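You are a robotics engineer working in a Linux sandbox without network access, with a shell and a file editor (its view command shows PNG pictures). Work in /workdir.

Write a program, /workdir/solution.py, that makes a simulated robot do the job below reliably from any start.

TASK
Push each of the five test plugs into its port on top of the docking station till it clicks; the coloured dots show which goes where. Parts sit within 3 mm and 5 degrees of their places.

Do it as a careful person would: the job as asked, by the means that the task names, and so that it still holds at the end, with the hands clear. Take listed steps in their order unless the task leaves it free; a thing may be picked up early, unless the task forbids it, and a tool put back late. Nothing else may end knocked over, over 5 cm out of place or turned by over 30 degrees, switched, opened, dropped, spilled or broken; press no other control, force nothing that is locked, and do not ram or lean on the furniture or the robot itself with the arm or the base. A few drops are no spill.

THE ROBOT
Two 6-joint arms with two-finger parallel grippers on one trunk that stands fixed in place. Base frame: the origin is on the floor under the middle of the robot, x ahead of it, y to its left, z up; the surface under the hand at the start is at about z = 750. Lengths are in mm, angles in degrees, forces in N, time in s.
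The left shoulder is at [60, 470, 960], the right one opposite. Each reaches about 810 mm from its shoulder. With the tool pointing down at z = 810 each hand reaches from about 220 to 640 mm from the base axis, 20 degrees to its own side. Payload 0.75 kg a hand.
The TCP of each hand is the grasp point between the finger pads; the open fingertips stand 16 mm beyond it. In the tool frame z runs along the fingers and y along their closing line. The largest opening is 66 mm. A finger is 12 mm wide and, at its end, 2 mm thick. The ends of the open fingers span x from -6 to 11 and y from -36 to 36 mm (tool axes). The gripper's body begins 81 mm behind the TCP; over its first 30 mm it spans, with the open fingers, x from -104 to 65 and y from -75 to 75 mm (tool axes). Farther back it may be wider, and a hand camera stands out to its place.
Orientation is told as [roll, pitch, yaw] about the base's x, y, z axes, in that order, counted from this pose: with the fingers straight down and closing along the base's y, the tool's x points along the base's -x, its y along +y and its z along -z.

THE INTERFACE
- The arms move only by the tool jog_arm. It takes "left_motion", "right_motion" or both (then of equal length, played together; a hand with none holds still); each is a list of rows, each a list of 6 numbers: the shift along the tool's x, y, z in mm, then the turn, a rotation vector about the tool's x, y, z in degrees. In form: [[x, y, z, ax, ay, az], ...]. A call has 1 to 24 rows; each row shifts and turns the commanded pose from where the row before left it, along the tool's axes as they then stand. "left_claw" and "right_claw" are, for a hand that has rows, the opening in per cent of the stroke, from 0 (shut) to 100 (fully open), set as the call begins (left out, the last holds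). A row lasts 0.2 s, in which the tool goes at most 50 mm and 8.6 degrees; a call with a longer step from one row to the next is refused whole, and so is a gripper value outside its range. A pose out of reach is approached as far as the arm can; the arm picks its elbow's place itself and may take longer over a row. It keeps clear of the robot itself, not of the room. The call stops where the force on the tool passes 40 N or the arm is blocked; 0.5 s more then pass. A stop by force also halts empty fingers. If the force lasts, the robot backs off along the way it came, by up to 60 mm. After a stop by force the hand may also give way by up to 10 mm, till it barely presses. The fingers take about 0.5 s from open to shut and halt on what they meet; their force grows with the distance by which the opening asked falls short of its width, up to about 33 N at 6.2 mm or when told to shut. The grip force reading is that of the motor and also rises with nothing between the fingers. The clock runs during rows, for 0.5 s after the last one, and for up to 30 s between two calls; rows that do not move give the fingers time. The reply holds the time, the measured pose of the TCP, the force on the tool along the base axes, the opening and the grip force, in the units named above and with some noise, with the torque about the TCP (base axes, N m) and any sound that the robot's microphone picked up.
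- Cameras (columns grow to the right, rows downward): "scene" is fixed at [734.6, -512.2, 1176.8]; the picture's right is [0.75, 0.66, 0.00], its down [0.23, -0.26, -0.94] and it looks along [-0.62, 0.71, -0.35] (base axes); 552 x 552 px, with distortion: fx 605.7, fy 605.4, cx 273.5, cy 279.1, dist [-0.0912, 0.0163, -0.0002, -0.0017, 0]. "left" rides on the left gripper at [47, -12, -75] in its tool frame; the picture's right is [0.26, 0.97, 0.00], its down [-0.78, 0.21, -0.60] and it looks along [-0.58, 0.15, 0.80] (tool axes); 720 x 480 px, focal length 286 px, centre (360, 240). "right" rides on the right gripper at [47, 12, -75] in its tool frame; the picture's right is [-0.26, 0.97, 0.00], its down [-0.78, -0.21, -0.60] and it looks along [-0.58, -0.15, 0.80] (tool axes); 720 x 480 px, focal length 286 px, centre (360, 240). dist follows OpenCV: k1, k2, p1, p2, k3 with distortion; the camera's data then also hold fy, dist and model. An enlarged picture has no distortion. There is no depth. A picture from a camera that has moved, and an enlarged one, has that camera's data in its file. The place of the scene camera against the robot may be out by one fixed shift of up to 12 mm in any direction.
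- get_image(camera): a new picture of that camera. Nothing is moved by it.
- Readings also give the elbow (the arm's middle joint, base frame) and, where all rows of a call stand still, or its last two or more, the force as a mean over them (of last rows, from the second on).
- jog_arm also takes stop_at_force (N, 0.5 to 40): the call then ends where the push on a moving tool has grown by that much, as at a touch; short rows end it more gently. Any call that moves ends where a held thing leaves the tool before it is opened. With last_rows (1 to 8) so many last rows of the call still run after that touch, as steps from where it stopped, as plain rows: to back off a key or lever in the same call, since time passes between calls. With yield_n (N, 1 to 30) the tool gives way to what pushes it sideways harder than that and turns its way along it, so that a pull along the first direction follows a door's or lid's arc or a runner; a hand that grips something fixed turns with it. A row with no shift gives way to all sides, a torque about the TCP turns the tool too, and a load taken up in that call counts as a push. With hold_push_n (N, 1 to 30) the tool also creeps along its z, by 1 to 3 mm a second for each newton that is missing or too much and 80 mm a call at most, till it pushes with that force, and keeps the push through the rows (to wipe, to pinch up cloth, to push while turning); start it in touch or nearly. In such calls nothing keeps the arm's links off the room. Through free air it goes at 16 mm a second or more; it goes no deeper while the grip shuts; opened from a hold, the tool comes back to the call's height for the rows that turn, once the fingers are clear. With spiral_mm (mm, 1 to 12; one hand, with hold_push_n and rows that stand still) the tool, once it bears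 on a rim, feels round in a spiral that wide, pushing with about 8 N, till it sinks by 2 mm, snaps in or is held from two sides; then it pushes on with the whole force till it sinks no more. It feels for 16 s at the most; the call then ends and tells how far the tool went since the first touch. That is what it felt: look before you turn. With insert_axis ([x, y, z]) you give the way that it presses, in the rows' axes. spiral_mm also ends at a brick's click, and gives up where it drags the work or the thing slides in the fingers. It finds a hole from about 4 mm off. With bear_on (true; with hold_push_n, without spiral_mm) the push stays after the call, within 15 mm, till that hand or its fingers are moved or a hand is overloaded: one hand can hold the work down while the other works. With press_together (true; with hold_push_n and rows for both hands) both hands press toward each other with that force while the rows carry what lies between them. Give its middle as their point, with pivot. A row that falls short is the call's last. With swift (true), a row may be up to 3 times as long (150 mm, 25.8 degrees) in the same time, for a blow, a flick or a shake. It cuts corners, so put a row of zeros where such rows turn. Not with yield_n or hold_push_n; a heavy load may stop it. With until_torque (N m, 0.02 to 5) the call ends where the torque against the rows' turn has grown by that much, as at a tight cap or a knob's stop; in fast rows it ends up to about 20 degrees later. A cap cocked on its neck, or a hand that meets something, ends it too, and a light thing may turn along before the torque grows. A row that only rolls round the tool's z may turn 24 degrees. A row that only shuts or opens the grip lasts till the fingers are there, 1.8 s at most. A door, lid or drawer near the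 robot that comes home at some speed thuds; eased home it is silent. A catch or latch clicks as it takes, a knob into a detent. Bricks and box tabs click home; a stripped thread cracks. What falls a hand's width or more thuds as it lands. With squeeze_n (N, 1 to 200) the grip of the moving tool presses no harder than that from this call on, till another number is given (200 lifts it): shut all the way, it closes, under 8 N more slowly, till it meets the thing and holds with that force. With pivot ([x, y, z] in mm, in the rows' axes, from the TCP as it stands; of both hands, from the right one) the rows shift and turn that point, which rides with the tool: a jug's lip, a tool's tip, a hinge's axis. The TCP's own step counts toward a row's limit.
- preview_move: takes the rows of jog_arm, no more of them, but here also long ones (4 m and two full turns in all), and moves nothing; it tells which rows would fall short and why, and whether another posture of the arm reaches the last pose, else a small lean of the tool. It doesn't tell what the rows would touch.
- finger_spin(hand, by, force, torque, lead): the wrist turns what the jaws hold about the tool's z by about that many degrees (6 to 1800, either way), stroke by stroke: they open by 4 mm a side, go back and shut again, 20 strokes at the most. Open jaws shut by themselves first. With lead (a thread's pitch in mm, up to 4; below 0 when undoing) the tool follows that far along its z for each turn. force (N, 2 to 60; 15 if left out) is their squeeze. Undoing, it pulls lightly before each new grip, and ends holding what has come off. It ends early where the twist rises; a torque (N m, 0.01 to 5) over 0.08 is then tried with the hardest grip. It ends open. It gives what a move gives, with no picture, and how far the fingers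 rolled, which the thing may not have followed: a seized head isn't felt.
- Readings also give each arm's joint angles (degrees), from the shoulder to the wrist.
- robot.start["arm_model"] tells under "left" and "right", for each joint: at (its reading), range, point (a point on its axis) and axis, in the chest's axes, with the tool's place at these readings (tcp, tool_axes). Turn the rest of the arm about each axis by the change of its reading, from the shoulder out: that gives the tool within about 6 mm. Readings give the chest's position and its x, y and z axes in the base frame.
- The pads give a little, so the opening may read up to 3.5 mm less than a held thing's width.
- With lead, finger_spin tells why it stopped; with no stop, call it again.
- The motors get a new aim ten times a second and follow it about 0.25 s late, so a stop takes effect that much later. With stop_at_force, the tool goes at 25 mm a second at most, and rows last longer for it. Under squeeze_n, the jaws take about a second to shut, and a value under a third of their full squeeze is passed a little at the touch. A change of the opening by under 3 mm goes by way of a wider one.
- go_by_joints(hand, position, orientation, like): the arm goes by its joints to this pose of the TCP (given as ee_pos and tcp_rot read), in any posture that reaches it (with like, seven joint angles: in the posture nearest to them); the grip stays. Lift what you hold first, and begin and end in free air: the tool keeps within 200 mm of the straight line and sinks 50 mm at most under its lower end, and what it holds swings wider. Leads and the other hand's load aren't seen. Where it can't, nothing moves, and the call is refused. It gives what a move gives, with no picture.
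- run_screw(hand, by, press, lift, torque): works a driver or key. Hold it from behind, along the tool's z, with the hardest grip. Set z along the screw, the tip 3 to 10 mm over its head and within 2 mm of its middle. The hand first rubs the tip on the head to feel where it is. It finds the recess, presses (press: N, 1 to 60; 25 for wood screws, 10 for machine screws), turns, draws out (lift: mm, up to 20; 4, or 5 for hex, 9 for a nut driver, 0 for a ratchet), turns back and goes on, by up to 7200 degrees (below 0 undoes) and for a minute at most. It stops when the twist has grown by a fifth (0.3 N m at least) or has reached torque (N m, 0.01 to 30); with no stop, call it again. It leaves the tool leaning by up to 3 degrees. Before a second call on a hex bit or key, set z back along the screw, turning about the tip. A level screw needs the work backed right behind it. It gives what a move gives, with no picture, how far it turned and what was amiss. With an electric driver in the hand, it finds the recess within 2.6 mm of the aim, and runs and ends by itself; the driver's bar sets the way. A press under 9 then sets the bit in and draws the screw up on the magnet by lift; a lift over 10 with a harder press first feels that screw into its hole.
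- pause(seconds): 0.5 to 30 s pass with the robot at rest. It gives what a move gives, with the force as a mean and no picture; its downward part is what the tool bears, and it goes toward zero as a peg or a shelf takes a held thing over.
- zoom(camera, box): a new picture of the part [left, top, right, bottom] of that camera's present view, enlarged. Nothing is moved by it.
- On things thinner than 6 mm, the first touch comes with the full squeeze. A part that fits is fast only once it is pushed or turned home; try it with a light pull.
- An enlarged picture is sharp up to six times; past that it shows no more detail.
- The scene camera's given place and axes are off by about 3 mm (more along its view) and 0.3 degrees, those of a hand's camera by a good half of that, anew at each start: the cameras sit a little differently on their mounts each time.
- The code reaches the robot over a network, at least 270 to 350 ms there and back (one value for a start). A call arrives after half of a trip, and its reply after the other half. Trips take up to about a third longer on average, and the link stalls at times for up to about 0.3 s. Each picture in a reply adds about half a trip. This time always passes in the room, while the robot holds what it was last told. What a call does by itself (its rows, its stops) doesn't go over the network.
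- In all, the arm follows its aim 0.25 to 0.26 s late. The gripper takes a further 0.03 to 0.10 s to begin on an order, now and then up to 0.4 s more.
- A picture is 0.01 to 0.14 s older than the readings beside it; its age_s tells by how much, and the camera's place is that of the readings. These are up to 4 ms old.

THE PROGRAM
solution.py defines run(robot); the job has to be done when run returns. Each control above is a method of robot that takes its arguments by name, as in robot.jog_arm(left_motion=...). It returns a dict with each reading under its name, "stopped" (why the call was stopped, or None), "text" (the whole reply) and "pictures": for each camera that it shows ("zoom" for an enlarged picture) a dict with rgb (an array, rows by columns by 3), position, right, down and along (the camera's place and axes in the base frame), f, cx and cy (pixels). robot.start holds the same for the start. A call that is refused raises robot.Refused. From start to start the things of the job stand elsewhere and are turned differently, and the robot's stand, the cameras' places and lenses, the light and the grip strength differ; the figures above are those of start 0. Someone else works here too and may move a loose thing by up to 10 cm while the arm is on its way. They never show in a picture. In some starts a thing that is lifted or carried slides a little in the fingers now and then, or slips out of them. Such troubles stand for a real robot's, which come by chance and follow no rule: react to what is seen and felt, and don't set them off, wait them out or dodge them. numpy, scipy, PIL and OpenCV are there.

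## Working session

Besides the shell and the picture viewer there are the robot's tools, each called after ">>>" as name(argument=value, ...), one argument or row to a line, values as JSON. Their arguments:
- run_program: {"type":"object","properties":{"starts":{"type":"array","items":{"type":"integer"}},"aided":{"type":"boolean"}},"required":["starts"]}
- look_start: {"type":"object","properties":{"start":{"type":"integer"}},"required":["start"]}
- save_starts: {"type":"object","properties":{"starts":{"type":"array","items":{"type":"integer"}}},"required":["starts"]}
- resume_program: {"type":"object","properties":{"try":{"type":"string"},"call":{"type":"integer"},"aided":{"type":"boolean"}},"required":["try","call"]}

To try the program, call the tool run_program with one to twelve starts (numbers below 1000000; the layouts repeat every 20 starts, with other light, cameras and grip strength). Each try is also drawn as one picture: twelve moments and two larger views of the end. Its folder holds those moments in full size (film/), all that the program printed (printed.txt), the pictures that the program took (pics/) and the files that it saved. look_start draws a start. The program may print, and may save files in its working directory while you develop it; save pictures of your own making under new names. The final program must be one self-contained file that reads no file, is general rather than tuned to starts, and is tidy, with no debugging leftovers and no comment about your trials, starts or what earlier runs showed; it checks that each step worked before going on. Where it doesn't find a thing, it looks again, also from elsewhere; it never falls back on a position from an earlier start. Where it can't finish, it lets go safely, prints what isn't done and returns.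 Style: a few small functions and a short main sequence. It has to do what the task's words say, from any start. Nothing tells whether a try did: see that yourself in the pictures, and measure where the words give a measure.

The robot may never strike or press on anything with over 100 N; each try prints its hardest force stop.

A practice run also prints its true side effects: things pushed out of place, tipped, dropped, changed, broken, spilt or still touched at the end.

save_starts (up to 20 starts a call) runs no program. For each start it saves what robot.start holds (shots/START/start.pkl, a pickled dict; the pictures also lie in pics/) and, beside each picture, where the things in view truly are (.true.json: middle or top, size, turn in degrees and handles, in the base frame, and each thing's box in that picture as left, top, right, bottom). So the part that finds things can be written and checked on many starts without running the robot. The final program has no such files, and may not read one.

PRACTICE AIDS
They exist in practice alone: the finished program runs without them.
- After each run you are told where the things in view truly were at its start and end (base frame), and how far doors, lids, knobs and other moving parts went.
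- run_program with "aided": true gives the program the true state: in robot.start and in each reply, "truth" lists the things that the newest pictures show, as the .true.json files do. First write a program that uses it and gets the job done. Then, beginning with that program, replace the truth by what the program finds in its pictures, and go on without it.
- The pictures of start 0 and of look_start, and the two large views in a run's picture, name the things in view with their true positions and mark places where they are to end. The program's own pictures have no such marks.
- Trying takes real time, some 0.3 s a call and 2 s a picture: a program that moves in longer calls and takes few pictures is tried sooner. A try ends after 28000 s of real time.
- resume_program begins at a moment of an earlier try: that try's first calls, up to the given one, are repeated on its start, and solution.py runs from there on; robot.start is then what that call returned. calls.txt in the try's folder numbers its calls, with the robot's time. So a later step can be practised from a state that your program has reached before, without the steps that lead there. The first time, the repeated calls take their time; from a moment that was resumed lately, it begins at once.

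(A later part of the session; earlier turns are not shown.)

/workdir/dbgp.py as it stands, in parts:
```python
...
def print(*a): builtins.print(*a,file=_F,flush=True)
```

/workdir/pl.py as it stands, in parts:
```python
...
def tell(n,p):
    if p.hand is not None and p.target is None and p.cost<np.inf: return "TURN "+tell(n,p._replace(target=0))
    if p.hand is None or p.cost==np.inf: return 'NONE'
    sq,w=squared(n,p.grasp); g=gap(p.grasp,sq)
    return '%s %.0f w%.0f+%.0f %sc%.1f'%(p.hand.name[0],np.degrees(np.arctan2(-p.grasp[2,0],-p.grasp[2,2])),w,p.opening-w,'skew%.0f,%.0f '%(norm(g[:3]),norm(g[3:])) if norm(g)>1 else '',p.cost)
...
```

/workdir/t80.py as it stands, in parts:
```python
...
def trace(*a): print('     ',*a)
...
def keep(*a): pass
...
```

View /workdir/v/m.jpg

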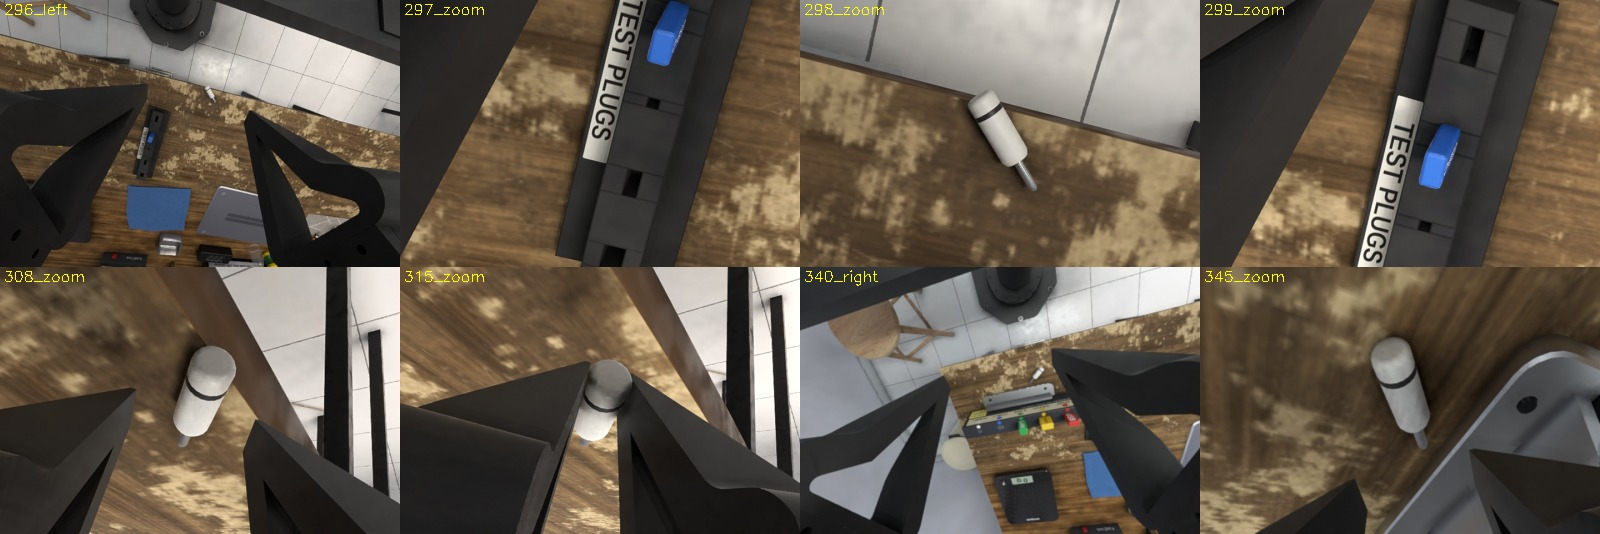

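>>> run_program(
  starts=[801000,802121,803242,804363,805484,806605,807726,808847,809968,811089],
)

```text
start 801000: the program ran to its end; ended at 997 s after 417 calls; force stops 0; side effects: none; picture: runs/038_start801000/film.png
truly, at the start (base frame, mm): red usb test plug middle [421.0, 27.0, 784.0], turned 1.0 degrees; yellow video test plug middle [241.0, 34.0, 768.0], turned -62.0 degrees; green network test plug middle [481.0, 89.0, 771.0], turned 102.0 degrees; blue charging test plug middle [341.0, 27.0, 783.0], turned 1.0 degrees; white audio test plug middle [331.0, 192.0, 755.0], turned 160.0 degrees; docking station middle [360.0, -145.0, 797.0], turned -90.0 degrees; test plug rack middle [381.0, 27.0, 761.0], turned 1.0 degrees; kitchen scale tare button middle [584.0, -240.0, 769.0], slid to -0.0 (shut 0.0, open 2.0); microfibre cloth middle [613.0, 88.0, 753.0]; kitchen scale middle [670.0, -185.0, 759.0], turned -90.0 degrees
truly, at the end (base frame, mm): red usb test plug middle [360.0, -58.0, 849.0], turned -91.0 degrees; yellow video test plug middle [360.0, -102.0, 846.0], turned -92.0 degrees; green network test plug middle [360.0, -145.0, 845.0], turned 90.0 degrees; blue charging test plug middle [360.0, -190.0, 847.0], turned 89.0 degrees; white audio test plug middle [360.0, -234.0, 843.0], turned 142.0 degrees; docking station middle [360.0, -146.0, 797.0], turned -90.0 degrees; laptop bottom cover middle [610.0, 393.0, 752.0], turned -95.0 degrees; kitchen scale tare button middle [584.0, -240.0, 769.0], slid to -0.0 (shut 0.0, open 2.0)
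truly, parts that move: kitchen scale tare button slides from 0 (shut) to 2 (open) mm: -0 at the start, -0 to -0 on the way, -0 at the end; fume fan rotor turns from 0 (shut) to 360 (open) degrees: -0 at the start, -0 to -0 on the way, -0 at the end; fume fan switch slides from 0 (shut) to 12 (open) mm: 0 at the start, 0 to 0 on the way, 0 at the end
The white plug: it did not show where it had been.
All five plugs clicked home.

start 802121: the program ran to its end; ended at 874 s after 375 calls; force stops 0; side effects: none; picture: runs/038_start802121/film.png
truly, at the start (base frame, mm): red usb test plug middle [407.0, 55.0, 784.0], turned 0.0 degrees; yellow video test plug middle [244.0, 56.0, 768.0], turned -32.0 degrees; green network test plug middle [461.0, -41.0, 771.0], turned -79.0 degrees; blue charging test plug middle [327.0, 55.0, 783.0], turned 0.0 degrees; white audio test plug middle [466.0, -112.0, 755.0], turned -63.0 degrees; test plug rack middle [367.0, 55.0, 761.0], turned 0.0 degrees; docking station middle [360.0, -145.0, 797.0], turned -90.0 degrees; microfibre cloth middle [613.0, 88.0, 753.0]; kitchen scale tare button middle [584.0, -240.0, 769.0], slid to -0.0 (shut 0.0, open 2.0)
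truly, at the end (base frame, mm): red usb test plug middle [360.0, -59.0, 849.0], turned -90.0 degrees; yellow video test plug middle [360.0, -103.0, 846.0], turned -90.0 degrees; green network test plug middle [360.0, -147.0, 845.0], turned -90.0 degrees; blue charging test plug middle [360.0, -191.0, 847.0], turned 90.0 degrees; white audio test plug middle [360.0, -235.0, 843.0], turned 69.0 degrees; docking station middle [360.0, -147.0, 797.0], turned -90.0 degrees; laptop bottom cover middle [610.0, 393.0, 752.0], turned -95.0 degrees; kitchen scale tare button middle [584.0, -240.0, 769.0], slid to -0.0 (shut 0.0, open 2.0); test plug rack middle [367.0, 57.0, 761.0], turned -1.0 degrees
truly, parts that move: kitchen scale tare button slides from 0 (shut) to 2 (open) mm: -0 at the start, -0 to -0 on the way, -0 at the end; fume fan switch slides from 0 (shut) to 12 (open) mm: 0 at the start, 0 to 0 on the way, 0 at the end; fume fan rotor turns from 0 (shut) to 360 (open) degrees: -0 at the start, -0 to -0 on the way, -0 at the end
All five plugs clicked home.

start 803242: the program ran to its end; ended at 883 s after 379 calls; force stops 0; side effects: none; picture: runs/038_start803242/film.png
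truly, at the start (base frame, mm): red usb test plug middle [492.0, 44.0, 784.0], turned 5.0 degrees; yellow video test plug middle [489.0, 112.0, 768.0], turned 66.0 degrees; green network test plug middle [391.0, 120.0, 771.0], turned 63.0 degrees; blue charging test plug middle [412.0, 37.0, 783.0], turned 5.0 degrees; white audio test plug middle [557.0, 174.0, 755.0], turned 20.0 degrees; docking station middle [460.0, -145.0, 797.0], turned -90.0 degrees; test plug rack middle [452.0, 41.0, 761.0], turned 5.0 degrees; kitchen scale tare button middle [684.0, -240.0, 769.0], slid to -0.0 (shut 0.0, open 2.0)
truly, at the end (base frame, mm): red usb test plug middle [460.0, -58.0, 849.0], turned -90.0 degrees; yellow video test plug middle [460.0, -102.0, 846.0], turned 90.0 degrees; green network test plug middle [460.0, -146.0, 845.0], turned 89.0 degrees; blue charging test plug middle [460.0, -190.0, 847.0], turned 90.0 degrees; white audio test plug middle [459.0, -234.0, 843.0], turned -73.0 degrees; docking station middle [460.0, -146.0, 797.0], turned -90.0 degrees
truly, parts that move: kitchen scale tare button slides from 0 (shut) to 2 (open) mm: -0 at the start, -0 to -0 on the way, -0 at the end; cables drawer slides from 0 (shut) to 380 (open) mm: 0 at the start, 0 to 0 on the way, 0 at the end; fume fan switch slides from 0 (shut) to 12 (open) mm: 0 at the start, 0 to 0 on the way, 0 at the end
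The white plug: it did not show where it had been.
All five plugs clicked home.

start 804363: the program ran to its end; ended at 945 s after 408 calls; force stops 0; side effects: none; picture: runs/038_start804363/film.png
truly, at the start (base frame, mm): red usb test plug middle [440.0, 28.0, 784.0], turned -6.0 degrees; yellow video test plug middle [369.0, 74.0, 758.0], turned 175.0 degrees; green network test plug middle [412.0, 136.0, 771.0], turned -101.0 degrees; blue charging test plug middle [360.0, 37.0, 783.0], turned -6.0 degrees; white audio test plug middle [261.0, -16.0, 755.0], turned 43.0 degrees; docking station middle [360.0, -145.0, 797.0], turned -90.0 degrees; test plug rack middle [400.0, 32.0, 761.0], turned -6.0 degrees; kitchen scale tare button middle [584.0, -240.0, 769.0], slid to -0.0 (shut 0.0, open 2.0); microfibre cloth middle [613.0, 88.0, 753.0]; laptop bottom cover middle [610.0, 393.0, 752.0], turned -95.0 degrees; kitchen scale middle [670.0, -185.0, 759.0], turned -90.0 degrees
truly, at the end (base frame, mm): red usb test plug middle [360.0, -58.0, 849.0], turned -90.0 degrees; yellow video test plug middle [360.0, -102.0, 846.0], turned -90.0 degrees; green network test plug middle [360.0, -146.0, 845.0], turned -90.0 degrees; blue charging test plug middle [360.0, -190.0, 847.0], turned -90.0 degrees; white audio test plug middle [360.0, -234.0, 843.0], turned 103.0 degrees; docking station middle [360.0, -146.0, 797.0], turned -90.0 degrees; laptop bottom cover middle [610.0, 393.0, 752.0], turned -95.0 degrees; kitchen scale tare button middle [584.0, -240.0, 769.0], slid to -0.0 (shut 0.0, open 2.0)
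truly, parts that move: kitchen scale tare button slides from 0 (shut) to 2 (open) mm: -0 at the start, -0 to -0 on the way, -0 at the end; fume fan switch slides from 0 (shut) to 12 (open) mm: 0 at the start, 0 to 0 on the way, 0 at the end; fume fan rotor turns from 0 (shut) to 360 (open) degrees: -0 at the start, -0 to -0 on the way, -0 at the end
All five plugs clicked home.

start 805484: the program ran to its end; ended at 843 s after 370 calls; force stops 0; side effects: none; picture: runs/038_start805484/film.png
truly, at the start (base frame, mm): red usb test plug middle [407.0, 155.0, 784.0], turned 0.0 degrees; yellow video test plug middle [252.0, 93.0, 768.0], turned 179.0 degrees; green network test plug middle [398.0, 194.0, 771.0], turned -154.0 degrees; blue charging test plug middle [327.0, 155.0, 783.0], turned 0.0 degrees; white audio test plug middle [335.0, 228.0, 755.0], turned 170.0 degrees; docking station middle [360.0, -45.0, 797.0], turned -90.0 degrees; test plug rack middle [367.0, 155.0, 761.0], turned 0.0 degrees; kitchen scale tare button middle [584.0, -140.0, 769.0], slid to -0.0 (shut 0.0, open 2.0)
truly, at the end (base frame, mm): red usb test plug middle [360.0, 42.0, 849.0], turned -90.0 degrees; yellow video test plug middle [359.0, -2.0, 846.0], turned 90.0 degrees; green network test plug middle [360.0, -47.0, 845.0], turned -90.0 degrees; blue charging test plug middle [360.0, -91.0, 847.0], turned -90.0 degrees; white audio test plug middle [360.0, -134.0, 843.0], turned 61.0 degrees; test plug rack middle [367.0, 154.0, 761.0], turned 0.0 degrees; laptop bottom cover middle [610.0, 493.0, 752.0], turned -95.0 degrees; docking station middle [360.0, -46.0, 797.0], turned -90.0 degrees; microfibre cloth middle [613.0,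 188.0, 753.0]
truly, parts that move: kitchen scale tare button slides from 0 (shut) to 2 (open) mm: -0 at the start, -0 to -0 on the way, -0 at the end; fume fan switch slides from 0 (shut) to 12 (open) mm: 0 at the start, 0 to 0 on the way, 0 at the end; fume fan rotor turns from 0 (shut) to 360 (open) degrees: -0 at the start, -0 to -0 on the way, -0 at the end
All five plugs clicked home.

start 806605: the program ran to its end; ended at 723 s after 302 calls; force stops 0; side effects: none; picture: runs/038_start806605/film.png
truly, at the start (base frame, mm): red usb test plug middle [404.0, 142.0, 784.0], turned -1.0 degrees; yellow video test plug middle [347.0, 198.0, 768.0], turned -152.0 degrees; green network test plug middle [430.0, 292.0, 771.0], turned -30.0 degrees; blue charging test plug middle [324.0, 144.0, 783.0], turned -1.0 degrees; white audio test plug middle [381.0, 271.0, 755.0], turned 166.0 degrees; docking station middle [360.0, -45.0, 797.0], turned -90.0 degrees; test plug rack middle [364.0, 143.0, 761.0], turned -1.0 degrees; kitchen scale tare button middle [584.0, -140.0, 769.0], slid to -0.0 (shut 0.0, open 2.0); kitchen scale middle [670.0, -85.0, 759.0], turned -90.0 degrees; microfibre cloth middle [613.0, 188.0, 753.0]
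truly, at the end (base frame, mm): red usb test plug middle [360.0, 43.0, 849.0], turned -90.0 degrees; yellow video test plug middle [360.0, 0.0, 846.0], turned 89.0 degrees; green network test plug middle [360.0, -45.0, 845.0], turned 89.0 degrees; blue charging test plug middle [359.0, -89.0, 847.0], turned -91.0 degrees; white audio test plug middle [359.0, -133.0, 843.0], turned 160.0 degrees; test plug rack middle [364.0, 143.0, 761.0], turned 0.0 degrees; laptop bottom cover middle [610.0, 493.0, 752.0], turned -95.0 degrees; docking station middle [360.0, -45.0, 797.0], turned -90.0 degrees; kitchen scale tare button middle [584.0, -140.0, 769.0], slid to -0.0 (shut 0.0, open 2.0); microfibre cloth middle [613.0, 188.0, 753.0]
truly, parts that move: kitchen scale tare button slides from 0 (shut) to 2 (open) mm: -0 at the start, -0 to -0 on the way, -0 at the end; cables drawer slides from 0 (shut) to 380 (open) mm: 0 at the start, 0 to 0 on the way, 0 at the end; fume fan switch slides from 0 (shut) to 12 (open) mm: 0 at the start, 0 to 0 on the way, 0 at the end; fume fan rotor turns from 0 (shut) to 360 (open) degrees: -0 at the start, -0 to -0 on the way, -0 at the end; drives drawer slides from 0 (shut) to 380 (open) mm: 0 at the start, 0 to 0 on the way, 0 at the end
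The white plug: it did not show where it had been.
All five plugs clicked home.

start 807726: the program ran to its end; ended at 796 s after 343 calls; force stops 0; side effects: none; picture: runs/038_start807726/film.png
truly, at the start (base frame, mm): red usb test plug middle [435.0, 42.0, 784.0], turned 2.0 degrees; yellow video test plug middle [496.0, -76.0, 768.0], turned -125.0 degrees; green network test plug middle [446.0, -21.0, 771.0], turned -14.0 degrees; blue charging test plug middle [355.0, 39.0, 783.0], turned 2.0 degrees; white audio test plug middle [528.0, -125.0, 755.0], turned 155.0 degrees; test plug rack middle [395.0, 41.0, 761.0], turned 2.0 degrees; docking station middle [410.0, -195.0, 797.0], turned -90.0 degrees; microfibre cloth middle [663.0, 38.0, 753.0]; kitchen scale tare button middle [634.0, -290.0, 769.0], slid to -0.0 (shut 0.0, open 2.0)
truly, at the end (base frame, mm): red usb test plug middle [410.0, -107.0, 849.0], turned -92.0 degrees; yellow video test plug middle [410.0, -151.0, 846.0], turned -90.0 degrees; green network test plug middle [410.0, -195.0, 845.0], turned 90.0 degrees; blue charging test plug middle [410.0, -239.0, 847.0], turned -89.0 degrees; white audio test plug middle [410.0, -283.0, 843.0], turned 162.0 degrees; docking station middle [410.0, -195.0, 797.0], turned -90.0 degrees; kitchen scale tare button middle [634.0, -290.0, 769.0], slid to -0.0 (shut 0.0, open 2.0); laptop bottom cover middle [660.0, 343.0, 752.0], turned -95.0 degrees; test plug rack middle [395.0, 40.0, 761.0], turned 2.0 degrees
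truly, parts that move: kitchen scale tare button slides from 0 (shut) to 2 (open) mm: -0 at the start, -0 to -0 on the way, -0 at the end; fume fan switch slides from 0 (shut) to 12 (open) mm: 0 at the start, 0 to 0 on the way, 0 at the end; fume fan rotor turns from 0 (shut) to 360 (open) degrees: -0 at the start, -0 to -0 on the way, -0 at the end
All five plugs clicked home.

start 808847: the program ran to its end; ended at 881 s after 393 calls; force stops 0; side effects: none; picture: runs/038_start808847/film.png
truly, at the start (base frame, mm): red usb test plug middle [447.0, 129.0, 784.0], turned 0.0 degrees; yellow video test plug middle [394.0, 183.0, 768.0], turned -167.0 degrees; green network test plug middle [392.0, 67.0, 771.0], turned -168.0 degrees; blue charging test plug middle [367.0, 128.0, 783.0], turned 0.0 degrees; white audio test plug middle [289.0, -36.0, 755.0], turned -106.0 degrees; test plug rack middle [407.0, 128.0, 761.0], turned 0.0 degrees; docking station middle [410.0, -95.0, 797.0], turned -90.0 degrees; microfibre cloth middle [663.0, 138.0, 753.0]
truly, at the end (base frame, mm): red usb test plug middle [409.0, -8.0, 849.0], turned 90.0 degrees; yellow video test plug middle [410.0, -51.0, 846.0], turned -89.0 degrees; green network test plug middle [410.0, -95.0, 845.0], turned 90.0 degrees; blue charging test plug middle [410.0, -139.0, 847.0], turned -92.0 degrees; white audio test plug middle [410.0, -184.0, 843.0], turned 80.0 degrees; test plug rack middle [407.0, 128.0, 761.0], turned 1.0 degrees; docking station middle [410.0, -95.0, 797.0], turned -90.0 degrees; laptop bottom cover middle [660.0, 443.0, 752.0], turned -95.0 degrees; kitchen scale tare button middle [634.0, -190.0, 769.0], slid to -0.0 (shut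 0.0, open 2.0)
truly, parts that move: kitchen scale tare button slides from 0 (shut) to 2 (open) mm: -0 at the start, -0 to -0 on the way, -0 at the end; fume fan switch slides from 0 (shut) to 12 (open) mm: 0 at the start, 0 to 0 on the way, 0 at the end
All five plugs clicked home.

start 809968: the program ran to its end; ended at 1229 s after 465 calls; force stops 0; side effects: none; picture: runs/038_start809968/film.png
truly, at the start (base frame, mm): red usb test plug middle [499.0, 121.0, 784.0], turned 2.0 degrees; yellow video test plug middle [524.0, 176.0, 768.0], turned 144.0 degrees; green network test plug middle [340.0, 178.0, 771.0], turned -33.0 degrees; blue charging test plug middle [419.0, 119.0, 783.0], turned 2.0 degrees; white audio test plug middle [324.0, -5.0, 755.0], turned 176.0 degrees; docking station middle [410.0, -95.0, 797.0], turned -90.0 degrees; test plug rack middle [459.0, 120.0, 761.0], turned 2.0 degrees
truly, at the end (base frame, mm): red usb test plug middle [410.0, -8.0, 849.0], turned -90.0 degrees; yellow video test plug middle [410.0, -52.0, 846.0], turned 90.0 degrees; green network test plug middle [410.0, -96.0, 845.0], turned -90.0 degrees; blue charging test plug middle [410.0, -140.0, 847.0], turned -91.0 degrees; white audio test plug middle [409.0, -184.0, 843.0], turned 142.0 degrees; docking station middle [410.0, -96.0, 797.0], turned -90.0 degrees; test plug rack middle [458.0, 120.0, 761.0], turned 2.0 degrees; laptop bottom cover middle [660.0, 443.0, 752.0], turned -95.0 degrees
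truly, parts that move: kitchen scale tare button slides from 0 (shut) to 2 (open) mm: -0 at the start, -0 to -0 on the way, -0 at the end; fume fan rotor turns from 0 (shut) to 360 (open) degrees: -0 at the start, -0 to -0 on the way, -0 at the end; fume fan switch slides from 0 (shut) to 12 (open) mm: 0 at the start, 0 to 0 on the way, 0 at the end; drives drawer slides from 0 (shut) to 380 (open) mm: 0 at the start, 0 to 0 on the way, 0 at the end
The white plug: it did not show where it had been.
All five plugs clicked home.

start 811089: the program ran to its end; ended at 1022 s after 416 calls; force stops 0; side effects: none; picture: runs/038_start811089/film.png
truly, at the start (base frame, mm): red usb test plug middle [442.0, 34.0, 784.0], turned -8.0 degrees; yellow video test plug middle [455.0, 116.0, 768.0], turned 176.0 degrees; green network test plug middle [274.0, -28.0, 771.0], turned 74.0 degrees; blue charging test plug middle [363.0, 46.0, 783.0], turned -8.0 degrees; white audio test plug middle [304.0, 106.0, 755.0], turned -81.0 degrees; docking station middle [360.0, -145.0, 797.0], turned -90.0 degrees; test plug rack middle [403.0, 40.0, 761.0], turned -8.0 degrees; kitchen scale tare button middle [584.0, -240.0, 769.0], slid to -0.0 (shut 0.0, open 2.0)
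truly, at the end (base frame, mm): red usb test plug middle [360.0, -57.0, 849.0], turned -90.0 degrees; yellow video test plug middle [360.0, -101.0, 846.0], turned 90.0 degrees; green network test plug middle [360.0, -145.0, 845.0], turned -90.0 degrees; blue charging test plug middle [360.0, -189.0, 847.0], turned 91.0 degrees; white audio test plug middle [360.0, -233.0, 843.0], turned 155.0 degrees; docking station middle [360.0, -145.0, 797.0], turned -90.0 degrees; laptop bottom cover middle [610.0, 393.0, 752.0], turned -95.0 degrees; kitchen scale tare button middle [584.0, -240.0, 769.0], slid to -0.0 (shut 0.0, open 2.0); test plug rack middle [403.0, 42.0, 761.0], turned -7.0 degrees
truly, parts that move: kitchen scale tare button slides from 0 (shut) to 2 (open) mm: -0 at the start, -0 to -0 on the way, -0 at the end; tools drawer slides from 0 (shut) to 380 (open) mm: 0 at the start, 0 to 0 on the way, 0 at the end; cables drawer slides from 0 (shut) to 380 (open) mm: 0 at the start, 0 to 0 on the way, 0 at the end; fume fan rotor turns from 0 (shut) to 360 (open) degrees: -0 at the start, -0 to -0 on the way, -0 at the end; fume fan switch slides from 0 (shut) to 12 (open) mm: 0 at the start, 0 to 0 on the way, 0 at the end
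The white plug: the fingers did not close on it squarely.
The white plug: it did not show where it had been.
All five plugs clicked home.
```

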